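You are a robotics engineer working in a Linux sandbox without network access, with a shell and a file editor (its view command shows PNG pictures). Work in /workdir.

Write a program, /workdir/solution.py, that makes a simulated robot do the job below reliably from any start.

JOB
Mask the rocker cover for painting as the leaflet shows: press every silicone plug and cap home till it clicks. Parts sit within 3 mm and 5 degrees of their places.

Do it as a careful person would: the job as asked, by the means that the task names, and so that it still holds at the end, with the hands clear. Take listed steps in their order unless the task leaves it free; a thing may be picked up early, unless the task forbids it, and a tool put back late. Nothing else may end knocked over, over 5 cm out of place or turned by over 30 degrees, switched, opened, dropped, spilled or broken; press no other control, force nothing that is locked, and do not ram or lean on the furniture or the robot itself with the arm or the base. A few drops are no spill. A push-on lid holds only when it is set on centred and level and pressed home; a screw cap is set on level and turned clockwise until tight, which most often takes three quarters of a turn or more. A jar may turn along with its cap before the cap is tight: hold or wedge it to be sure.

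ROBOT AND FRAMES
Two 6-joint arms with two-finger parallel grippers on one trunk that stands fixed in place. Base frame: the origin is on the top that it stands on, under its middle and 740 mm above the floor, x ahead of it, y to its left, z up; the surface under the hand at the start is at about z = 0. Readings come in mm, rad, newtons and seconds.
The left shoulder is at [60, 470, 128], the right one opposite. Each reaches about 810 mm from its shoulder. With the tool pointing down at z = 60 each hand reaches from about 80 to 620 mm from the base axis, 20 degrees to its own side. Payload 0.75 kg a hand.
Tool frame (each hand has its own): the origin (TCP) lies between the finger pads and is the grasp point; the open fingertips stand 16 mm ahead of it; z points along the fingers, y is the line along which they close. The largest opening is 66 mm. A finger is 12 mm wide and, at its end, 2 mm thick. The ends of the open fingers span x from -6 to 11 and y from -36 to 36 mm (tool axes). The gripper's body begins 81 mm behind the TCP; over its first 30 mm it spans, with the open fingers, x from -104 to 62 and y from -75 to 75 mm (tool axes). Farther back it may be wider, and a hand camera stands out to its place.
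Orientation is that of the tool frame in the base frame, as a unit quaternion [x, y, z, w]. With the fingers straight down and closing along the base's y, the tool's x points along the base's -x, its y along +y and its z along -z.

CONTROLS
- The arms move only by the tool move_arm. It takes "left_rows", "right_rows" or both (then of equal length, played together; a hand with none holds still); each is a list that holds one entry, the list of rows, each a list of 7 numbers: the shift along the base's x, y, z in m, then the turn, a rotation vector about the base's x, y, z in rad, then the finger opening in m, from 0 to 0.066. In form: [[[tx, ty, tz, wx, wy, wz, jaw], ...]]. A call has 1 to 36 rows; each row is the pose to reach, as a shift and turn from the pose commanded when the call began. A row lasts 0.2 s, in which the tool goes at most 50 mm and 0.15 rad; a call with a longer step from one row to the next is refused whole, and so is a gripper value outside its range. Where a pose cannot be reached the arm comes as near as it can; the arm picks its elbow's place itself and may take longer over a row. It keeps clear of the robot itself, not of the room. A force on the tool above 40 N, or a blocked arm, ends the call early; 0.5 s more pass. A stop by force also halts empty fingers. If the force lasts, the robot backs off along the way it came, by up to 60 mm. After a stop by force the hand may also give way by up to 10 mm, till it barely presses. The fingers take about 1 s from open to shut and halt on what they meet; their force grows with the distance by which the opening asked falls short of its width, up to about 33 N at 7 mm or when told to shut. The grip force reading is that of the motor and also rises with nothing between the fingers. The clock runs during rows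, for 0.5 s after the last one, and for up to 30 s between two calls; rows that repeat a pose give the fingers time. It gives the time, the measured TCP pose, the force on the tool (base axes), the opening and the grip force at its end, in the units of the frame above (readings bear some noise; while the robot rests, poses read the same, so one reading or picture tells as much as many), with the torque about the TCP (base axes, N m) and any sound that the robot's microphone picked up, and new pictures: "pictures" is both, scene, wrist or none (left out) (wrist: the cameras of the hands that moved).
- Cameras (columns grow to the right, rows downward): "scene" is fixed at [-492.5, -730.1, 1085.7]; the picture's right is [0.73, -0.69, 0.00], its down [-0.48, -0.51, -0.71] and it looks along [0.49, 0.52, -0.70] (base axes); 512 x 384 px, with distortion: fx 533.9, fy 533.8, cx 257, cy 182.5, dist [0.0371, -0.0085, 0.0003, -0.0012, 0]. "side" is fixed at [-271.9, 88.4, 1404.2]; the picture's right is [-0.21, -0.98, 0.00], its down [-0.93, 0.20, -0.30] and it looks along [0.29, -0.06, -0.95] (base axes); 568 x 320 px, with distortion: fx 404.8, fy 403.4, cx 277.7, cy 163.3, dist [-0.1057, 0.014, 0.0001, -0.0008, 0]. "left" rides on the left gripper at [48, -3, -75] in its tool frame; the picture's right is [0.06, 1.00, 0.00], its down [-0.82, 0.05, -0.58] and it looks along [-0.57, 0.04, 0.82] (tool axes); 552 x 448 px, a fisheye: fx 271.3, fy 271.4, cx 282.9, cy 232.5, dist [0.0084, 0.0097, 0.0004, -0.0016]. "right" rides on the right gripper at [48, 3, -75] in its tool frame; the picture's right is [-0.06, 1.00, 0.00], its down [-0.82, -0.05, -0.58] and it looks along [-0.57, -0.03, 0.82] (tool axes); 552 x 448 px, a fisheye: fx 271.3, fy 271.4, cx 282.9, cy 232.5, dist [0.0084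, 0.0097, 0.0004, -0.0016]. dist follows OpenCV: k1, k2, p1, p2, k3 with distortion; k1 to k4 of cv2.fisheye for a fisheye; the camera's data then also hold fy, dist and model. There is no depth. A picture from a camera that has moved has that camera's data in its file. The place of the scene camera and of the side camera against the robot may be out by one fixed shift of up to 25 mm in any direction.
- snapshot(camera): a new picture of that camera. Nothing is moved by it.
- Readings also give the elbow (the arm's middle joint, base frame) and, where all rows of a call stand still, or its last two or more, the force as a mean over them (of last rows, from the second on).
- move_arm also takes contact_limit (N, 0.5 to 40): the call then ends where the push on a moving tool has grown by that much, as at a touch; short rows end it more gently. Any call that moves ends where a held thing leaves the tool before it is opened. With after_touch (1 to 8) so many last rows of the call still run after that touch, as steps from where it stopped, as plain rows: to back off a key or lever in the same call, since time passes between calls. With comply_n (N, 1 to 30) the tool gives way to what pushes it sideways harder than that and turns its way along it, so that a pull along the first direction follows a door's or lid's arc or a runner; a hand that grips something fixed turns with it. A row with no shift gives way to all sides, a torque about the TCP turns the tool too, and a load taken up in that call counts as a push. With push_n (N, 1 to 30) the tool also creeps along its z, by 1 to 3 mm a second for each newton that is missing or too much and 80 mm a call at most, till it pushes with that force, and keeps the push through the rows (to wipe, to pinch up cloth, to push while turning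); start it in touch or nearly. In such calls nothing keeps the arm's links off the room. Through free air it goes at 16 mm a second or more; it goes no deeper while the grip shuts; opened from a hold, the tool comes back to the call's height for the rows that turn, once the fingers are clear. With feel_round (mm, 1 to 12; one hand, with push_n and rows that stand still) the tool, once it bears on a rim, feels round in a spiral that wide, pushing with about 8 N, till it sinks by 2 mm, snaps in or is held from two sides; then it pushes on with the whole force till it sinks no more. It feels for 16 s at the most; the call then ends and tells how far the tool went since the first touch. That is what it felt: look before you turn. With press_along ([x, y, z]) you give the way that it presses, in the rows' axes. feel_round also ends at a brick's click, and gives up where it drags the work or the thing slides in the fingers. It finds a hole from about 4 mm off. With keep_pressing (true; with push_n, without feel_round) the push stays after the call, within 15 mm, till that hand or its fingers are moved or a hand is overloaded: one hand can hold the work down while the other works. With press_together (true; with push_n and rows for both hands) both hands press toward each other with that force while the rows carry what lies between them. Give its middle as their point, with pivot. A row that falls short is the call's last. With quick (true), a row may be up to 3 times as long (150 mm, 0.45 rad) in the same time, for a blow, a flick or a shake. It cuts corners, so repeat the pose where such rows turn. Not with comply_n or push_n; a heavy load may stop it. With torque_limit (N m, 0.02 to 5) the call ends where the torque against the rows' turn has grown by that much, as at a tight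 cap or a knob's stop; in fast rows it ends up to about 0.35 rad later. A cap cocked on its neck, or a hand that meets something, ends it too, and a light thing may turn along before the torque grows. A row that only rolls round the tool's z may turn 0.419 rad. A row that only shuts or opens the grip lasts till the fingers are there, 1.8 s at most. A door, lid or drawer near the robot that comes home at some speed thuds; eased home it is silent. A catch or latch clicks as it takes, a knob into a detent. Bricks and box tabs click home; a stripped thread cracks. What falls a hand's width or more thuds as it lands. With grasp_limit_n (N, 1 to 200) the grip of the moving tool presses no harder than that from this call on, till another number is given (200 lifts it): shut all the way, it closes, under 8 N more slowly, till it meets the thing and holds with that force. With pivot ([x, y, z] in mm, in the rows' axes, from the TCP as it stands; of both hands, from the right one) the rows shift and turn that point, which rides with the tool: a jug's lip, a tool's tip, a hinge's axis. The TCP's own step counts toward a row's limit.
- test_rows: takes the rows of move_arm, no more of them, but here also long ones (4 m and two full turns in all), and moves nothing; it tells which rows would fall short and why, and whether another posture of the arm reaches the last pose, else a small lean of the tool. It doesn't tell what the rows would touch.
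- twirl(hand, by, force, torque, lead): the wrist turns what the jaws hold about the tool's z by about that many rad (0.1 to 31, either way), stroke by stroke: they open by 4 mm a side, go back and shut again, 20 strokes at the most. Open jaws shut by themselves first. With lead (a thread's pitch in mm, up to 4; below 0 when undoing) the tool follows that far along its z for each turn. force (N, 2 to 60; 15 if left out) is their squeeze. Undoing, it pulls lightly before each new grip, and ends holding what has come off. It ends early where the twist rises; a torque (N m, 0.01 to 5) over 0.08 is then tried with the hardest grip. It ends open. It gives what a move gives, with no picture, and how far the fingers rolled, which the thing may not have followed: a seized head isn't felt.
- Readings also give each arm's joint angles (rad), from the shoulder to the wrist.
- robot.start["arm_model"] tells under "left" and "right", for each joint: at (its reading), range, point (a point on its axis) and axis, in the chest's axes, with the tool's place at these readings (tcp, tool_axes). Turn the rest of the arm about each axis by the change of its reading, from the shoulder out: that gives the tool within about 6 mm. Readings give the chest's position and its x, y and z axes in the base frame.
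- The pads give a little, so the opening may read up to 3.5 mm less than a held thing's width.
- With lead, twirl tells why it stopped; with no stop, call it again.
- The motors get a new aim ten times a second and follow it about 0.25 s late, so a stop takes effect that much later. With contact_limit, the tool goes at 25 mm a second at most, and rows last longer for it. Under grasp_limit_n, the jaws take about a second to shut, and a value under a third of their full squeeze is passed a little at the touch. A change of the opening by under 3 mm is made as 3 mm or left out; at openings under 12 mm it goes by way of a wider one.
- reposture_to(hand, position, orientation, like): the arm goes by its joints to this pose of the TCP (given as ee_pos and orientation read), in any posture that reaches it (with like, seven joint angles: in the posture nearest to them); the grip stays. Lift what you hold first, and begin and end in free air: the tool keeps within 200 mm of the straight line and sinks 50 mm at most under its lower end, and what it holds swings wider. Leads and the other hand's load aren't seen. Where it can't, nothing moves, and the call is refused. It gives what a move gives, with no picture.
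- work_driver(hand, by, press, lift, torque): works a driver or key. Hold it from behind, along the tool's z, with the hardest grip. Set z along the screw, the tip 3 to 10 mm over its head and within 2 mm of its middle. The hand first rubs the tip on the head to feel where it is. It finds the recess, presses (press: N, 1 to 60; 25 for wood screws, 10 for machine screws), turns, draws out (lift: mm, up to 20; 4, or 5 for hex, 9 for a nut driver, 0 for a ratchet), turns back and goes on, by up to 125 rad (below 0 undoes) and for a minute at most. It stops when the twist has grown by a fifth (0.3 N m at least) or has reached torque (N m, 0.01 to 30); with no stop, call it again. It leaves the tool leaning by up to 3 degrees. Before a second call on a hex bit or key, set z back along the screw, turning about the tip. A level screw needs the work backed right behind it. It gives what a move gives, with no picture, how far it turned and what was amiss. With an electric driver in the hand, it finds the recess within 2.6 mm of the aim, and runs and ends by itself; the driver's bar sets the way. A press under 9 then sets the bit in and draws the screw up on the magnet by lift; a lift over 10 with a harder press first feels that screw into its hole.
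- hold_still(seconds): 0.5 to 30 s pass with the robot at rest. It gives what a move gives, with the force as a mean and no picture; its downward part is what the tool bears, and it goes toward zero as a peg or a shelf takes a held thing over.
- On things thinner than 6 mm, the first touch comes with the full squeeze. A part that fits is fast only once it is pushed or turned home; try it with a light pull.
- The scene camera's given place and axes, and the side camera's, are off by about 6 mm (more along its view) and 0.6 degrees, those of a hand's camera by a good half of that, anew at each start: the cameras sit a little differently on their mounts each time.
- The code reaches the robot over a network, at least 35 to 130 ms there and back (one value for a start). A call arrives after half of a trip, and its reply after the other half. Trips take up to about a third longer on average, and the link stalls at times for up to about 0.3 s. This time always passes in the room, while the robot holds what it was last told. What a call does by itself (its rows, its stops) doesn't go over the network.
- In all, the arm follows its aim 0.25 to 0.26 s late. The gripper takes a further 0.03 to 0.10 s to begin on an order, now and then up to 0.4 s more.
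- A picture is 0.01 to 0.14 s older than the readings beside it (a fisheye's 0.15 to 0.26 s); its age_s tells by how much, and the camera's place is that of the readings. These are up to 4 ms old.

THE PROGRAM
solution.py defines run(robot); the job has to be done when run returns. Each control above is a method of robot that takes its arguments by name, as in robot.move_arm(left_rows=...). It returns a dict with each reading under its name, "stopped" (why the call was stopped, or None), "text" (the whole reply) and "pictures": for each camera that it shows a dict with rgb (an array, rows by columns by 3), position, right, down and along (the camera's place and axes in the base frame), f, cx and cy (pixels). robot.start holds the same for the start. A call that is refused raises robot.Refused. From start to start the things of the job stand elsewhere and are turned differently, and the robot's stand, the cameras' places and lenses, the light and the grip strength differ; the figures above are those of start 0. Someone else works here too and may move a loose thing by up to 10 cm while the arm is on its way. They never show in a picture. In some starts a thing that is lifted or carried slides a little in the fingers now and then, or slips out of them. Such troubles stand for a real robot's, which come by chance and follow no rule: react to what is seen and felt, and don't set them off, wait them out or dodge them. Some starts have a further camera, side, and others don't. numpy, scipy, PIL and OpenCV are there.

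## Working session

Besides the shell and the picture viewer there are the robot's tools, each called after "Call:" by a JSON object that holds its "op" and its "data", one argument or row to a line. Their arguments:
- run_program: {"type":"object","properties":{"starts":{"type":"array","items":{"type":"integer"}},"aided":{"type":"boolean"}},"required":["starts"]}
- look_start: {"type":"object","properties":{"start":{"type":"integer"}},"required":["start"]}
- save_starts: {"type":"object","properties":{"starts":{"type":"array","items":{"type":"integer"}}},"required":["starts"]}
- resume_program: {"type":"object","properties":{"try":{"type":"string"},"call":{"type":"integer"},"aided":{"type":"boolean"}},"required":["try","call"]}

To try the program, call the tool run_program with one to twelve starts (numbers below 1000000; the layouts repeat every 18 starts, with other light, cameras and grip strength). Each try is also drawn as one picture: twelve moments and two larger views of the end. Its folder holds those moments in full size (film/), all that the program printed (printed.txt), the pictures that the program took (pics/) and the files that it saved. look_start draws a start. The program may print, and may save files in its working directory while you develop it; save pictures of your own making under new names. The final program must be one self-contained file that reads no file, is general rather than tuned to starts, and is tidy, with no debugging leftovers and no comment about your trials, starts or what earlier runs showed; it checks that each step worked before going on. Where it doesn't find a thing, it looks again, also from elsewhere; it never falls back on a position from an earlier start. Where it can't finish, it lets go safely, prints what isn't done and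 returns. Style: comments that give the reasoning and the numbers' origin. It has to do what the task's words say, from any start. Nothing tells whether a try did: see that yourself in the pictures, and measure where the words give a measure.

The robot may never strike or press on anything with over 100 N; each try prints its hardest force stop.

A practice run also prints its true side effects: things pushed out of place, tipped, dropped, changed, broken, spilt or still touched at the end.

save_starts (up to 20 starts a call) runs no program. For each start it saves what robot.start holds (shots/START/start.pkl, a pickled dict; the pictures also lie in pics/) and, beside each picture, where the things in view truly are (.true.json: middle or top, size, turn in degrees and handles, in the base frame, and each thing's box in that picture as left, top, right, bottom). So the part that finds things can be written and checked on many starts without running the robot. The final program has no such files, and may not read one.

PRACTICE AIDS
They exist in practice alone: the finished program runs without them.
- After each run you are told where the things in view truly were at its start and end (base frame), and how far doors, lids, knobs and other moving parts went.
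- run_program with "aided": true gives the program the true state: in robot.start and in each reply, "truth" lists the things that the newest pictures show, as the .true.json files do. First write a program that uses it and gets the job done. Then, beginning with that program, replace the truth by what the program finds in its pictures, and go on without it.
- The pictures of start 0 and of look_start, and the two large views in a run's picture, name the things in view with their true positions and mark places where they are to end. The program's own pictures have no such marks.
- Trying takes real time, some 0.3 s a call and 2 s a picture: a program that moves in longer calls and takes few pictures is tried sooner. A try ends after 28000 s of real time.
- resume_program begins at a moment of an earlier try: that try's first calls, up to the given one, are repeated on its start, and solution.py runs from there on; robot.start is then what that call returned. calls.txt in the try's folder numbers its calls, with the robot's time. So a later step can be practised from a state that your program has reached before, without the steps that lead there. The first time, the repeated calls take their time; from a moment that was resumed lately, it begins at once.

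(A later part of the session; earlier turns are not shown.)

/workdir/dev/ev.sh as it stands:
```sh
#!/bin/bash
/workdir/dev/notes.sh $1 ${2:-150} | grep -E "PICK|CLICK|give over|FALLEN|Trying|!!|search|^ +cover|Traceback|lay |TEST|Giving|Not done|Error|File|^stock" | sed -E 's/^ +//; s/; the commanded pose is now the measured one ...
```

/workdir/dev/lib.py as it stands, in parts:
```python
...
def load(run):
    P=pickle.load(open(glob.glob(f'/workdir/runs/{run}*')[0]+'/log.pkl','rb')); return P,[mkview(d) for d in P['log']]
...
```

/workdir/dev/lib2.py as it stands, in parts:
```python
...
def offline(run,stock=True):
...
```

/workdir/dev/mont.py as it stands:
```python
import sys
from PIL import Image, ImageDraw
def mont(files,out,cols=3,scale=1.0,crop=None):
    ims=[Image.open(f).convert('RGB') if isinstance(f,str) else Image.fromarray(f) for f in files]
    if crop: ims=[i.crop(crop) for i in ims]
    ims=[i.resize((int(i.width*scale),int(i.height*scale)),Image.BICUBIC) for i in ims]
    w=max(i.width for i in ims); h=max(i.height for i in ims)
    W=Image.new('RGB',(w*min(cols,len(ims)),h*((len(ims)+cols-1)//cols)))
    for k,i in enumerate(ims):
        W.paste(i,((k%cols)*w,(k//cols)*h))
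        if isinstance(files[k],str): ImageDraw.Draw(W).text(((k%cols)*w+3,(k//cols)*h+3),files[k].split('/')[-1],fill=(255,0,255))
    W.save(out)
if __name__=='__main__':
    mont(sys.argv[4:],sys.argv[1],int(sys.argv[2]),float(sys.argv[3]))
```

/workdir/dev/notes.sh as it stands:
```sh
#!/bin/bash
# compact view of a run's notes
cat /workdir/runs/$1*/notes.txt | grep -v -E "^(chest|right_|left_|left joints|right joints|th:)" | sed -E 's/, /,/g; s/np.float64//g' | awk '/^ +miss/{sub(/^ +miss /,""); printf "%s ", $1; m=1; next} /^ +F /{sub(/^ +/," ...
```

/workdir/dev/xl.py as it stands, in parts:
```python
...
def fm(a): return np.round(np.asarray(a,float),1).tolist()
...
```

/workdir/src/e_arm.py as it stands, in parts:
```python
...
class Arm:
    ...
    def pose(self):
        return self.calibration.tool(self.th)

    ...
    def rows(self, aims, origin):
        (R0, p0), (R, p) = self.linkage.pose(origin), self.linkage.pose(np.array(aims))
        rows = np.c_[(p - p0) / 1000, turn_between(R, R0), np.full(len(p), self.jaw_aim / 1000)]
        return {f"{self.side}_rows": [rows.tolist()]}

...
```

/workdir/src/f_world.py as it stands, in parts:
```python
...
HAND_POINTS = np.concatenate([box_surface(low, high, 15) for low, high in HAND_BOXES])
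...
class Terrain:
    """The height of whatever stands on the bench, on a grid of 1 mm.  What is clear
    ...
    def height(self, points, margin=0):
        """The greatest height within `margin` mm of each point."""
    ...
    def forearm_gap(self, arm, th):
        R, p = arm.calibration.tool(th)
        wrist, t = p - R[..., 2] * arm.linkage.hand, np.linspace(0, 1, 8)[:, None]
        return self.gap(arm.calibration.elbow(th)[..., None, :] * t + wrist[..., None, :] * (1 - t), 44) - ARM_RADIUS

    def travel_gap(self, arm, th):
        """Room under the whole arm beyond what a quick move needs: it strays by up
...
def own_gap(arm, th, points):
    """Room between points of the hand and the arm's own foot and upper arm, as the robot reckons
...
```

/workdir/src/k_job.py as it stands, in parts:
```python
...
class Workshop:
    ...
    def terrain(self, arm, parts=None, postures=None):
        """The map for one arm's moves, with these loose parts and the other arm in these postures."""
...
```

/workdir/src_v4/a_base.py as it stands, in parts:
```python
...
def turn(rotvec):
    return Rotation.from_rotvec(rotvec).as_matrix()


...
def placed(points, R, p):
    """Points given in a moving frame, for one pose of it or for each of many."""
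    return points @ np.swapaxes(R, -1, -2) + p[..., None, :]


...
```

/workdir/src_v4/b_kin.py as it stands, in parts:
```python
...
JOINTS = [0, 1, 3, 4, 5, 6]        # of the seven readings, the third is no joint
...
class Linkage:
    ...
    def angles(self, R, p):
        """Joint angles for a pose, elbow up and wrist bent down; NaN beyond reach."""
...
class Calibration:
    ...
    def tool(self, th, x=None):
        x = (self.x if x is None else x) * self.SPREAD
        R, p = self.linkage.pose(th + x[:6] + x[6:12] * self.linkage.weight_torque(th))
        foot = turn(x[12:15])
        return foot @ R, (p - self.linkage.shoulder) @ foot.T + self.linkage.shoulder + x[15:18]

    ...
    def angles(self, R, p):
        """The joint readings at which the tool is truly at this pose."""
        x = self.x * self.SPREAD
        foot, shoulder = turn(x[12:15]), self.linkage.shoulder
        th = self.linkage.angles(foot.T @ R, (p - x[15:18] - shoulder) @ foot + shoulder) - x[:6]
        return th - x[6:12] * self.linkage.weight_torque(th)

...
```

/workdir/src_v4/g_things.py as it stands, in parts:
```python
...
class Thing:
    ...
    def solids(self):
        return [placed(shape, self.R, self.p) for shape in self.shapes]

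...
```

View /workdir/v/a.png

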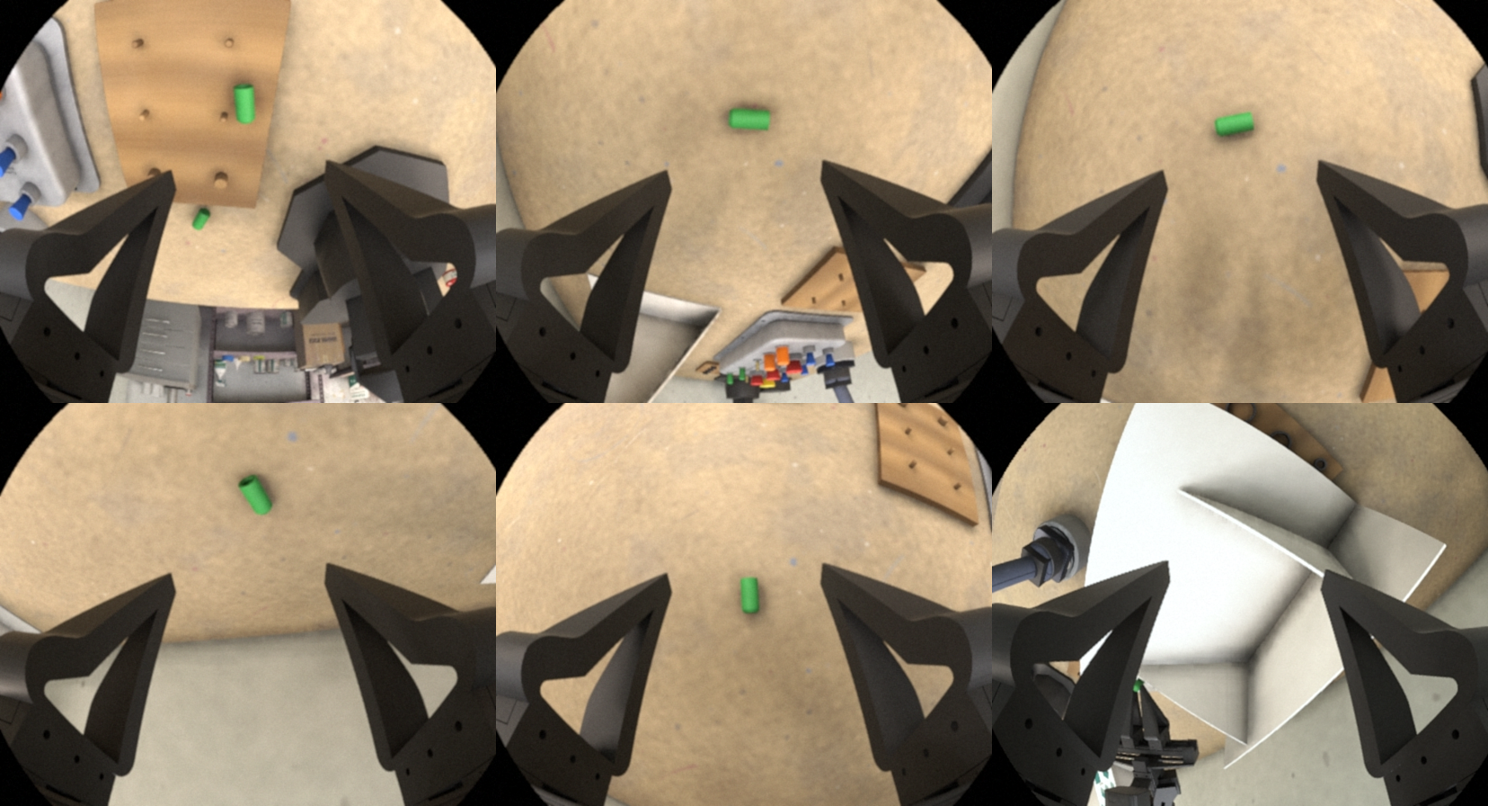

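```bash
cd /workdir/dev && cat > q3.py <<'E'
from lib2 import *
W,V=offline(sys.argv[1],False); P,_=load(sys.argv[1]); M=P['moves']
T=Terrain(W.leaflet.solids()); TT=W.terrain(W.arms[1])
for i in [int(a) for a in sys.argv[2:]]:
    k,o=M[i]; side='left' if 'left_rows' in k else 'right'; A=W.arms[side=='right']; rows=np.array(k[side+'_rows'][0])
    th0=np.array(M[i-1][1][side+'_joint angles'])[JOINTS]*A.linkage.sign; R0,p0=A.linkage.pose(th0)
    th=np.vstack([th0,A.linkage.angles(turn(rows[:,3:6])@R0,p0+rows[:,:3]*1000)])
    R,p=A.calibration.tool(th)
    for j in range(len(th)):
        H=placed(HAND_POINTS,R[j],p[j]); g=H[:,2]-T.height(H,0)
        print(i,j,np.round(th[j],2),fm(p[j]),'tg %.0f %.0f'%(T.travel_gap(A,th[j]),TT.travel_gap(A,th[j])),'hand0 %.0f'%g.min(),fm(H[g.argmin()]),'fore %.0f'%T.forearm_gap(A,th[j]),'own %.0f'%own_gap(A,th[j],HAND_POINTS))
E
python q3.py 039_start88 709 710 711; grep -n "t1680" -B2 -A1 ../runs/039_start88/notes.txt | head; grep -c . ../runs/039_start88/notes.txt; grep boards ../runs/039_start88/notes.txt | head -50 | awk '{printf "%s ", $4}'
```

```text
709 0 [ 0.19  0.49  1.58 -0.05  1.72 -0.05] [224.4, -408.4, 65.9] tg 3 -1911 hand0 72 [355.7, -345.5, 71.5] fore 188 own 203
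709 1 [ 0.19  0.45  1.57 -0.05  1.75 -0.05] [226.2, -408.3, 83.6] tg 21 -1889 hand0 92 [357.2, -345.2, 92.0] fore 209 own 201
709 2 [ 0.19  0.44  1.56 -0.06  1.78 -0.05] [226.0, -408.3, 94.3] tg 32 -1879 hand0 103 [357.0, -345.2, 102.7] fore 219 own 200
709 3 [ 0.19  0.42  1.54 -0.06  1.81 -0.06] [225.7, -408.4, 105.0] tg 42 -1868 hand0 113 [356.8, -345.3, 113.4] fore 230 own 198
709 4 [ 0.19  0.41  1.53 -0.06  1.84 -0.06] [225.5, -408.4, 115.7] tg 53 -1857 hand0 124 [356.5, -345.3, 124.0] fore 241 own 196
709 5 [ 0.19  0.39  1.51 -0.06  1.87 -0.06] [225.3, -408.5, 126.3] tg 64 -1847 hand0 135 [356.3, -345.4, 134.7] fore 251 own 195
709 6 [ 0.19  0.38  1.49 -0.06  1.9  -0.06] [225.0, -408.5, 137.0] tg 74 -1836 hand0 145 [356.1, -345.4, 145.4] fore 262 own 193
709 7 [ 0.19  0.38  1.49 -0.06  1.9  -0.06] [225.0, -408.5, 137.0] tg 74 -1836 hand0 145 [356.1, -345.4, 145.4] fore 262 own 193
709 8 [ 0.19  0.38  1.49 -0.06  1.9  -0.06] [225.0, -408.5, 137.0] tg 74 -1836 hand0 145 [356.1, -345.4, 145.4] fore 262 own 193
709 9 [ 0.19  0.4   1.5  -0.05  1.89 -0.06] [224.4, -408.4, 130.0] tg 68 -1846 hand0 136 [355.7, -345.5, 135.6] fore 253 own 193
710 0 [ 0.19  0.41  1.49 -0.05  1.89 -0.06] [225.5, -407.5, 128.8] tg 66 -1848 hand0 134 [356.8, -344.5, 134.2] fore 251 own 193
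710 1 [ 0.22  0.38  1.5  -0.02  1.87 -0.12] [223.2, -392.8, 130.6] tg 66 66 hand0 140 [366.4, -367.6, 140.2] fore 258 own 195
710 2 [ 0.24  0.38  1.51  0.02  1.84 -0.19] [221.4, -378.5, 127.8] tg 62 62 hand0 140 [362.7, -345.2, 139.9] fore 257 own 196
710 3 [ 0.26  0.37  1.52  0.06  1.82 -0.25] [219.2, -364.1, 125.2] tg 58 58 hand0 141 [358.1, -323.0, 140.6] fore 257 own 198
710 4 [ 0.28  0.37  1.53  0.09  1.79 -0.32] [216.6, -349.4, 123.0] tg 54 54 hand0 142 [352.6, -301.1, 142.2] fore 257 own 200
710 5 [ 0.31  0.36  1.54  0.13  1.77 -0.38] [213.5, -334.7, 121.0] tg 51 51 hand0 145 [346.2, -279.5, 144.7] fore 256 own 202
710 6 [ 0.33  0.36  1.55  0.16  1.75 -0.45] [210.0, -319.8, 119.3] tg 48 48 hand0 147 [306.5, -359.6, 146.8] fore 256 own 205
710 7 [ 0.36  0.35  1.56  0.2   1.72 -0.51] [206.0, -304.8, 117.9] tg 46 46 hand0 143 [304.7, -340.4, 143.2] fore 255 own 207
710 8 [ 0.38  0.35  1.57  0.24  1.69 -0.58] [201.6, -289.7, 116.9] tg -93 -93 hand0 140 [302.2, -320.9, 140.4] fore 255 own 211
710 9 [ 0.4   0.34  1.58  0.28  1.67 -0.65] [196.7, -274.6, 116.2] tg -98 -98 hand0 138 [298.9, -301.2, 138.4] fore 254 own 213
710 10 [ 0.43  0.34  1.59  0.32  1.64 -0.71] [191.3, -259.4, 115.8] tg -91 -91 hand0 -54 [272.3, -162.6, 206.7] fore 254 own 214
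710 11 [ 0.45  0.33  1.6   0.35  1.62 -0.78] [185.5, -244.2, 115.7] tg -98 -98 hand0 -93 [289.7, -162.8, 176.9] fore 254 own 216
710 12 [ 0.48  0.33  1.61  0.39  1.59 -0.85] [179.3, -229.1, 116.0] tg -99 -99 hand0 -85 [277.6, -146.4, 184.6] fore 253 own 218
710 13 [ 0.5   0.32  1.62  0.43  1.56 -0.93] [172.5, -213.9, 116.6] tg -94 -94 hand0 -55 [277.1, -150.1, 215.4] fore 253 own 219
710 14 [ 0.53  0.32  1.63  0.47  1.54 -1.  ] [165.3, -198.8, 117.6] tg -79 -79 hand0 -24 [274.2, -125.8, 236.8] fore 252 own 218
710 15 [ 0.56  0.31  1.64  0.51  1.51 -1.07] [157.7, -183.8, 118.9] tg -118 -118 hand0 10 [256.8, -155.6, 235.2] fore 252 own 217
710 16 [ 0.58  0.31  1.65  0.56  1.48 -1.14] [149.5, -169.0, 120.6] tg -135 -135 hand0 -78 [254.0, -163.3, 147.4] fore 251 own 216
710 17 [ 0.61  0.3   1.66  0.6   1.45 -1.22] [140.9, -154.2, 122.7] tg -132 -132 hand0 -59 [244.8, -154.7, 147.9] fore 251 own 216
710 18 [ 0.64  0.3   1.67  0.64  1.42 -1.3 ] [131.9, -139.6, 125.1] tg -110 -110 hand0 -53 [245.0, -160.2, 154.0] fore 61 own 216
710 19 [ 0.67  0.29  1.69  0.68  1.39 -1.37] [122.4, -125.3, 127.8] tg -80 -80 hand0 -29 [243.6, -147.3, 168.8] fore 34 own 216
710 20 [ 0.69  0.28  1.7   0.73  1.36 -1.45] [112.5, -111.1, 130.9] tg -55 -55 hand0 -7 [233.8, -130.0, 173.1] fore 24 own 216
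711 0 [ 0.68  0.31  1.69  0.74  1.38 -1.45] [116.7, -114.8, 122.8] tg -78 -78 hand0 -29 [239.3, -134.7, 160.5] fore -5 own 219
711 1 [ 0.7   0.31  1.7   0.78  1.36 -1.53] [106.3, -100.9, 126.3] tg -52 -52 hand0 -5 [228.9, -117.6, 165.5] fore 13 own 219
711 2 [ 0.73  0.3   1.71  0.83  1.33 -1.61] [95.5, -87.3, 130.1] tg -18 -18 hand0 27 [217.8, -101.2, 171.3] fore 21 own 219
711 3 [ 0.77  0.29  1.73  0.87  1.3  -1.7 ] [84.3, -74.0, 134.2] tg 3 3 hand0 52 [206.0, -85.5, 177.9] fore 39 own 220
711 4 [ 0.8   0.29  1.74  0.92  1.27 -1.78] [72.7, -61.0, 138.6] tg 31 7 hand0 95 [185.2, -63.3, 175.8] fore 66 own 222
711 5 [ 0.83  0.28  1.75  0.97  1.23 -1.87] [60.7, -48.5, 143.2] tg 50 13 hand0 109 [220.4, -160.4, 261.6] fore 83 own 224
711 6 [ 0.83  0.28  1.75  0.97  1.23 -1.87] [60.7, -48.5, 143.2] tg 50 13 hand0 109 [220.4, -160.4, 261.6] fore 83 own 224
711 7 [ 0.83  0.28  1.75  0.97  1.23 -1.87] [60.7, -48.5, 143.2] tg 50 13 hand0 109 [220.4, -160.4, 261.6] fore 83 own 224
711 8 [ 0.83  0.3   1.75  0.96  1.24 -1.87] [61.8, -48.1, 137.2] tg 43 7 hand0 93 [222.7, -158.4, 255.4] fore 69 own 226
491-  boards -7/28 8/14 -9/25
492-  costs [[4.6, 4.3], [2.0, 0.7]]
493:PICK gre t1680 v190 cost 0.7 [208.7, -413.3, 5.9] az0.00 -> (48, -35) r - lean -40 sup 0.85 d [-0.5, 0.2, -0.7] str 0
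494-  boards 0/0 10/15 0/0
658
-0/4 -7/36 1/12 -0/1 2/6 4/17 15/46 4/13 4/8 5/8 12/21 1/8 11/22 1/7 11/21 -1/4 0/0 6/9 5/34 3/7 10/16 14/28 12/19 0/0 0/0 -1/5 0/0 0/0 5/13 3/6 0/0 0/0 1/3 -8/35 0/0 0/0 -9/25 0/0 0/0 0/0 -2/7 -1/5 -10/28 -0/1 -12/40 -1/3 -11/28 -3/7 -4/11 0/0 
```

```bash
cd /workdir && dev/ev.sh 039_start73 190 | tail -70
```

```text
stock [('yel',(0.9)),('red',(0.83)),('red',(0.86)),('red',(0.81)),('blu',(0.82)),('blu',(0.83)),('blu',(0.84)),('blu',(0.66)),('ora',(0.87)),('ora',(0.88)),('gre',(0.92)),('gre',(0.85)),('gr
PICK yel t134 v28 cost 6.8 [-117.3,340.0,16.1] az0.15 -> (-44,120) l l lean 34 sup 0.91 d [0.3,0.1,-0.4] str 0
lay left 0.1 0.31 [219.28 397.92  16.14] [0.55 0.82 0.15]
PICK yel t196 v32 cost 0.2 [219.6,398.4,16.1] az0.15 -> (-44,120) l - lean -45 sup 0.81 d [0.0,0.0,-1.6] str 0 => ok
PICK red t273 v41 cost 0.1 [-74.8,234.5,27.8] az1.00 -> (0,80) l - lean 15 sup 0.84 d [-0.2,0.8,-0.1] str 0 => ok
PICK red t331 v46 cost 0.1 [9.4,317.5,27.5] az1.00 -> (0,0) l - lean 20 sup 0.74 d [-0.3,0.2,-0.0] str 0 => ok
PICK red t392 v51 cost 0.4 [115.5,334.5,12.1] az0.15 -> (0,-80) l - lean -30 sup 0.87 d [0.4,-0.2,-0.9] str 0 => ok
PICK blu t458 v56 cost 2.3 [33.4,277.4,17.8] az0.14 -> (-48,40) l - lean 40 sup 0.89 d [-0.2,0.3,0.1] str 0 => ok
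PICK blu t508 v61 cost 3.2 [121.8,275.9,5.8] az0.14 -> (-48,-40) l l lean 25 sup 0.91 d [1.2,-0.4,-0.4] str 0
lay left 0.01 0.4 [162.31 382.4    5.77] [0.43 0.89 0.14]
PICK blu t556 v65 cost 0.6 [161.3,381.9,5.8] az0.14 -> (0,-132) l - lean -40 sup 0.71 d [0.9,0.4,-0.6] str 0 => ok
PICK blu t622 v72 cost 3.3 [100.8,231.0,14.0] az-0.56 -> (-48,-40) l l lean 0 sup 0.87 d [-0.4,2.1,-0.3] str 0
lay left 0.1 0.53 [157.86 346.59   5.77] [-0.91 -0.38  0.14]
PICK blu t688 v76 cost 0.4 [156.7,348.7,5.8] az0.14 -> (-48,-40) l - lean -35 sup 0.84 d [0.1,-0.0,-0.8] str 0 => ok
PICK blu t752 v83 cost 5.7 [1.6,195.7,12.3] az-0.38 -> (-48,-120) l l lean 10 sup 0.00 d [-0.0,-0.0,-0.0] str 246
give over
PICK blu t781 v88 cost 5.8 [-10.9,189.7,5.8] az0.14 -> (-48,-120) l l lean -10 sup 0.86 d [-0.1,0.2,-0.5] str 0
lay left 0.04 0.84 [234.9  368.94   5.77] [0.8  0.59 0.14]
PICK blu t837 v92 cost 2.0 [235.6,368.8,5.8] az0.14 -> (-48,-120) l - lean -35 sup 0.72 d [0.3,0.2,-0.6] str 0 => ok
PICK ora t924 v101 cost 1.0 [65.6,-181.9,9.2] az0.00 -> (48,-130) r - lean -35 sup 0.86 d [-0.8,-0.4,-0.1] str 0 => ok
PICK ora t996 v108 cost 4.3 [-46.3,-305.3,21.2] az0.00 -> (48,-85) r r lean 20 sup 0.80 d [-0.3,-0.6,0.8] str 0
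lay right 0.04 0.42 [  92.04 -409.01    9.17] [0.43 0.9  0.  ]
PICK ora t1054 v112 cost 0.4 [90.4,-408.2,9.2] az0.00 -> (48,-85) r - lean -40 sup 0.92 d [-0.0,-0.2,-1.3] str 0 => ok
PICK gre t1130 v121 cost 2.6 [23.7,-322.1,17.9] az0.00 -> (50,122) r - lean 45 sup 0.89 d [-2.7,0.1,0.5] str 0
lay right 0.13 0.87 [ 232.44 -300.68    5.95] [-0.77  0.64  0.  ]
PICK gre t1272 v149 cost 0.7 [229.1,-303.4,5.9] az0.00 -> (50,122) r - lean -40 sup 0.88 d [0.1,0.5,-0.4] str 0
!! stopped in row 4 (right hand): the force on the tool passed its limit at 44 N (the readings are from after the stop) []
NOCLICK green [ 50. 122.]
PICK gre t1383 v164 cost 0.7 [55.1,143.9,51.9] az0.00 -> (50,122) l - lean -45 sup 0.89 d [0.4,0.1,-0.7] str 0
Trying again: the green and its place are not to be seen together.
cover [-12.   2.  -0.] -0.01 [16.99 63.  ] => ok
PICK gre t1484 v176 cost 2.9 [-12.5,-294.8,17.9] az0.00 -> (4,134) r - lean -45 sup 0.90 d [-1.2,1.2,0.2] str 0 => ok
PICK gre t1546 v183 cost 3.4 [12.1,-188.5,5.9] az0.00 -> (48,-35) r r lean -5 sup 0.90 d [-0.5,-0.3,-0.1] str 0
lay right 0.0 0.71 [  92.99 -422.3     5.95] [0.72 0.7  0.  ]
PICK gre t1615 v187 cost 0.7 [91.6,-423.7,5.9] az0.00 -> (48,45) r - lean -40 sup 0.90 d [0.6,0.9,-0.2] str 0 => ok
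PICK gre t1691 v200 cost 4.3 [34.8,-254.8,17.9] az0.00 -> (48,-35) r r lean -5 sup 0.89 d [0.3,2.0,1.5] str 0
lay right 0.02 0.73 [ 154.77 -413.72    5.95] [0.95 0.32 0.  ]
PICK gre t1744 v204 cost 0.7 [153.2,-415.6,5.9] az0.00 -> (48,-35) r - lean -40 sup 0.90 d [0.2,-0.3,-0.3] str 0 => ok
```

View /workdir/runs/039_start73/film.png

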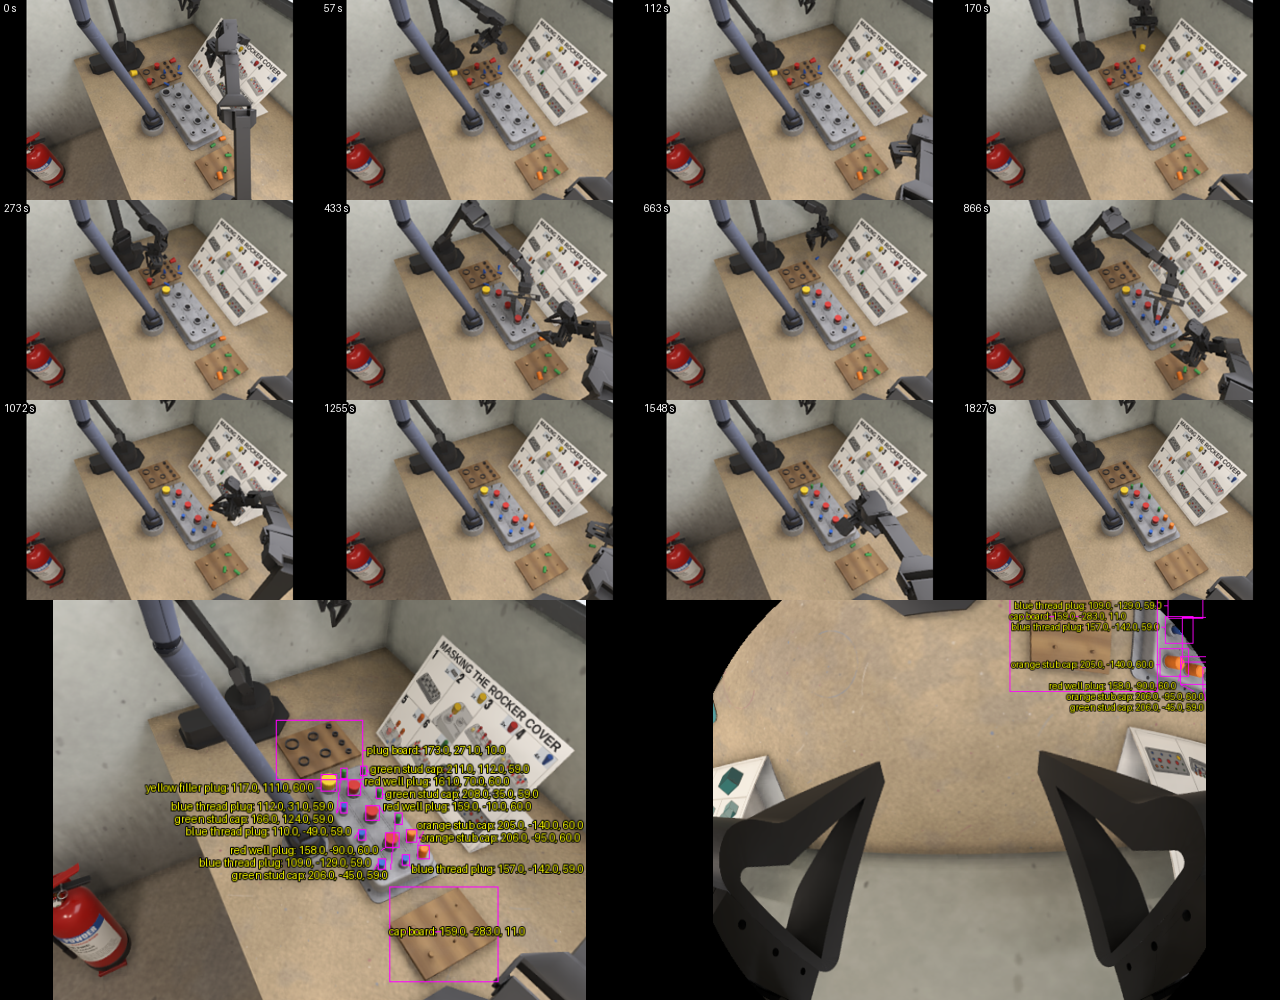

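```bash
cd /workdir && awk '/t1130/,/t1484/' runs/039_start73/notes.txt | grep -v "miss" | cut -c1-200
```

```text
PICK gre t1130 v121 cost 2.6 [23.7, -322.1, 17.9] az0.00 -> (50, 122) r - lean 45 sup 0.89 d [-2.7, 0.1, 0.5] str 0
  boards 0/0 6/10 -2/5
    jaw 10.6 20.8
    over right 0.0 2.71 [-45.47 288.  ] 1.48
  held v122 [(29, 48), (90, 129)] sup [0.37 0.7 ] tip [-2.6, -1.3, 64.5] tilt [1.6, 0.9] chg [-0.8, -0.6, 1.5] [0.7, -0.5]
  held v124 [(34, 71), (70, 111)] sup [0.44 0.69] tip [-0.6, 0.5, 18.2] tilt [-0.0, -0.5] chg [-0.6, 0.6, -1.7] [-0.2, -0.5]
      F -1 [-1.2, 3.5, 15.6] [-1.6, -0.9, 2.6] 11.8  
  held v126 [(35, 60), (68, 110)] sup [0.52 0.69] tip [1.3, -0.0, 18.2] tilt [-3.7, 7.6] chg [2.3, -3.3, 0.2] [-3.3, 8.1]
  held v128 [(35, 56), (73, 113)] sup [0.59 0.71] tip [-1.3, -1.5, 17.8] tilt [0.0, 0.9] chg [-0.7, 0.5, 0.3] [-0.0, 0.5]
  held v130 [(34, 56), (75, 112)] sup [0.65 0.7 ] tip [-0.7, -0.9, 20.9] tilt [0.4, 1.2] chg [0.7, -0.2, 0.8] [0.2, 0.2]
  held v132 [(34, 56), (77, 110)] sup [0.64 0.7 ] tip [-0.3, -0.7, 21.4] tilt [0.2, 1.5] chg [-0.1, -0.2, -0.4] [-0.0, 0.2]
      F -1 [-0.4, 2.9, 15.8] [-1.8, -2.2, 1.0] 11.8  
  held v134 [(31, 53), (69, 108)] sup [0.39 0.6 ] tip [1.0, 0.7, 19.0] tilt [-0.8, 4.3] chg [0.3, -1.8, 0.5] [-0.9, 2.7]
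  held v136 [(31, 56), (74, 112)] sup [0.55 0.62] tip [1.3, -0.5, 21.6] tilt [-0.3, 2.3] chg [0.5, -0.8, 0.3] [-0.6, 2.5]
  held v138 [(35, 57), (66, 110)] sup [0.62 0.61] tip [-0.2, 0.0, 21.6] tilt [-0.1, 1.7] chg [-0.5, 0.0, -0.5] [-0.4, 1.9]
      F -1 [0.9, 3.1, 17.8] [-1.3, -2.1, 3.8] 11.5  
  held v140 [(29, 50), (64, 107)] sup [0.51 0.65] tip [1.2, 3.7, 20.9] tilt [-1.0, 4.3] chg [0.9, -1.0, 0.7] [-0.9, 2.7]
  held v142 [(33, 55), (72, 107)] sup [0.64 0.69] tip [2.9, -1.2, 20.3] tilt [-0.8, 2.0] chg [1.3, -0.4, 0.7] [-0.4, 1.9]
  held v144 [(26, 45), (67, 105)] sup [0.58 0.69] tip [3.1, -0.1, 23.9] tilt [-1.0, 0.7] chg [2.5, -0.9, -1.0] [-0.7, 1.3]
    lay right 0.13 0.87 [ 232.44 -300.68    5.95] [-0.77  0.64  0.  ]
  boards 0/0 16/35 2/10
  costs [[2.8, 2.8, 2.8, 2.8], [3.9, 4.1, 3.8, 3.8], [4.4, 4.5, 4.3, 4.3], [0.7, 1.3, 0.7, 0.7]]
PICK gre t1272 v149 cost 0.7 [229.1, -303.4, 5.9] az0.00 -> (50, 122) r - lean -40 sup 0.88 d [0.1, 0.5, -0.4] str 0
  boards 0/0 3/5 2/6
    jaw 10.4 20.8
    over right 0.01 2.49 [ 50.32 104.  ] 1.56
  held v150 [(7, 58), (84, 129)] sup [0.36 0.68] tip [6.8, -6.9, 61.3] tilt [0.7, 2.6] chg [4.1, -5.1, 1.0] [0.1, 0.4]
  held v152 [(7, 91), (75, 118)] sup [0.56 0.54] tip [0.4, 0.2, 27.1] tilt [-0.1, 0.2] chg [-0.1, 0.5, -1.1] [-0.0, 0.3]
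  held v154 [(11, 97), (74, 113)] sup [0.57 0.53] tip [-0.2, -0.1, 19.6] tilt [-0.1, 0.7] chg [0.2, -0.1, -0.3] [-0.1, 0.2]
      F -1 [0.9, 1.2, 16.7] [-2.7, -3.5, 3.3] 11.8  
  held v156 [(5, 94), (73, 111)] sup [0.51 0.53] tip [-0.2, -2.5, 18.6] tilt [0.6, 1.6] chg [-0.6, -0.8, 1.6] [0.8, 0.3]
  held v158 [(7, 100), (74, 115)] sup [0.52 0.46] tip [-0.9, 0.3, 20.8] tilt [0.3, 0.2] chg [-0.1, 0.2, -0.3] [0.5, 0.2]
      F -1 [0.6, 1.0, 8.6] [0.3, 4.2, 0.3] 11.5  
      F 0 [0.3, 2.7, 8.6] [2.3, 4.2, 12.2] 10.9  
      F [6.0, 0.0, 0.0, -0.5, -4.0] [0.3, 2.4, 8.4] [2.6, 7.3, 20.8] 10.9  
      F [10.0, 0.0, 0.0, -0.9, -7.6] [0.2, 1.9, 8.4] [-1.4, 6.5, 22.7] 10.9  
      F [13.0, 0.0, 0.0, -1.2, -8.0] [0.0, 1.9, 8.6] [1.6, 11.5, 26.6] 10.9  
      F [16.0, 0.0, 0.0, -1.3, -8.0] [0.1, 1.7, 8.4] [0.7, 12.4, 30.8] 10.9  
  !! stopped in row 4 (right hand): the force on the tool passed its limit at 44 N (the readings are from after the stop); the commanded pose is now the measured one []
      F [19.0, 0.0, 0.0, -1.5, -8.0] [0.2, 1.8, 8.1] [-1.8, -1.1, 0.2] 10.9 stopped in row 4 (right hand): the force on the tool passed its limit at 44 N (the readings are from after the stop); the co
    NOCLICK green stud cap [ 50. 122.]
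  boards 25/43 5/28 17/29
  end gre v163 sup 0.74 sign 1 facing 0.91 dark 0.98 uneven 0.02
  costs [[2.8, 2.8, 2.8, 2.8], [3.9, 4.1, 3.8, 3.8], [4.4, 4.5, 4.3, 4.3], [0.7, 0.7, 0.7, 0.7]]
PICK gre t1383 v164 cost 0.7 [55.1, 143.9, 51.9] az0.00 -> (50, 122) l - lean -45 sup 0.89 d [0.4, 0.1, -0.7] str 0
  boards 7/12 0/0 7/12
    jaw 10.4 20.8
    over left 0.0 2.47 [ 45.56 208.  ] 1.81
  held v165 [(19, 147), (9, 89)] sup [0.6  0.68] tip [2.5, 0.9, 61.0] tilt [-0.4, -1.0] chg [1.3, 0.2, 1.5] [-0.7, 0.4]
Trying again: the green stud cap and its place are not to be seen together.
    cover [-12.   2.  -0.] -0.01 [16.99 63.  ]
    over left 0.0 2.28 [ 45.56 240.  ] 2.19
  held v170 [(81, 128), (73, 125)] sup [0.59 0.78] tip [-1.3, 1.2, 60.9] tilt [-1.1, -0.8] chg [-2.7, 2.1, -0.3] [-0.3, -0.5]
  held v172 [(55, 102), (72, 123)] sup [0.58 0.59] tip [0.9, 1.1, 19.5] tilt [-1.4, -1.0] chg [0.8, 0.7, 0.1] [-0.4, -0.0]
  held v174 [(62, 109), (65, 122)] sup [0.57 0.6 ] tip [-0.3, -0.6, 20.2] tilt [-0.7, 0.1] chg [-0.5, -0.2, -0.3] [-0.4, 0.0]
      F -1 [0.2, -0.3, 8.2] [-0.9, -0.3, 1.2] 11.2  
      F 0 [0.4, 0.1, 1.2] [-6.6, 11.8, 8.1] 10.6  
      F [6.0, 0.0, 0.0, -0.5, -0.1] [0.2, 0.5, -0.1] [-1.4, 7.5, 14.2] 10.6  SNAP
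    CLICK green stud cap [ 50. 122.]
  costs [[2.9, 2.8, 2.8], [3.7, 3.4, 3.4], [4.6, 4.3, 4.3]]
PICK gre t1484 v176 cost 2.9 [-12.5, -294.8, 17.9] az0.00 -> (4, 134) r - lean -45 sup 0.90 d [-1.2, 1.2, 0.2] str 0
```

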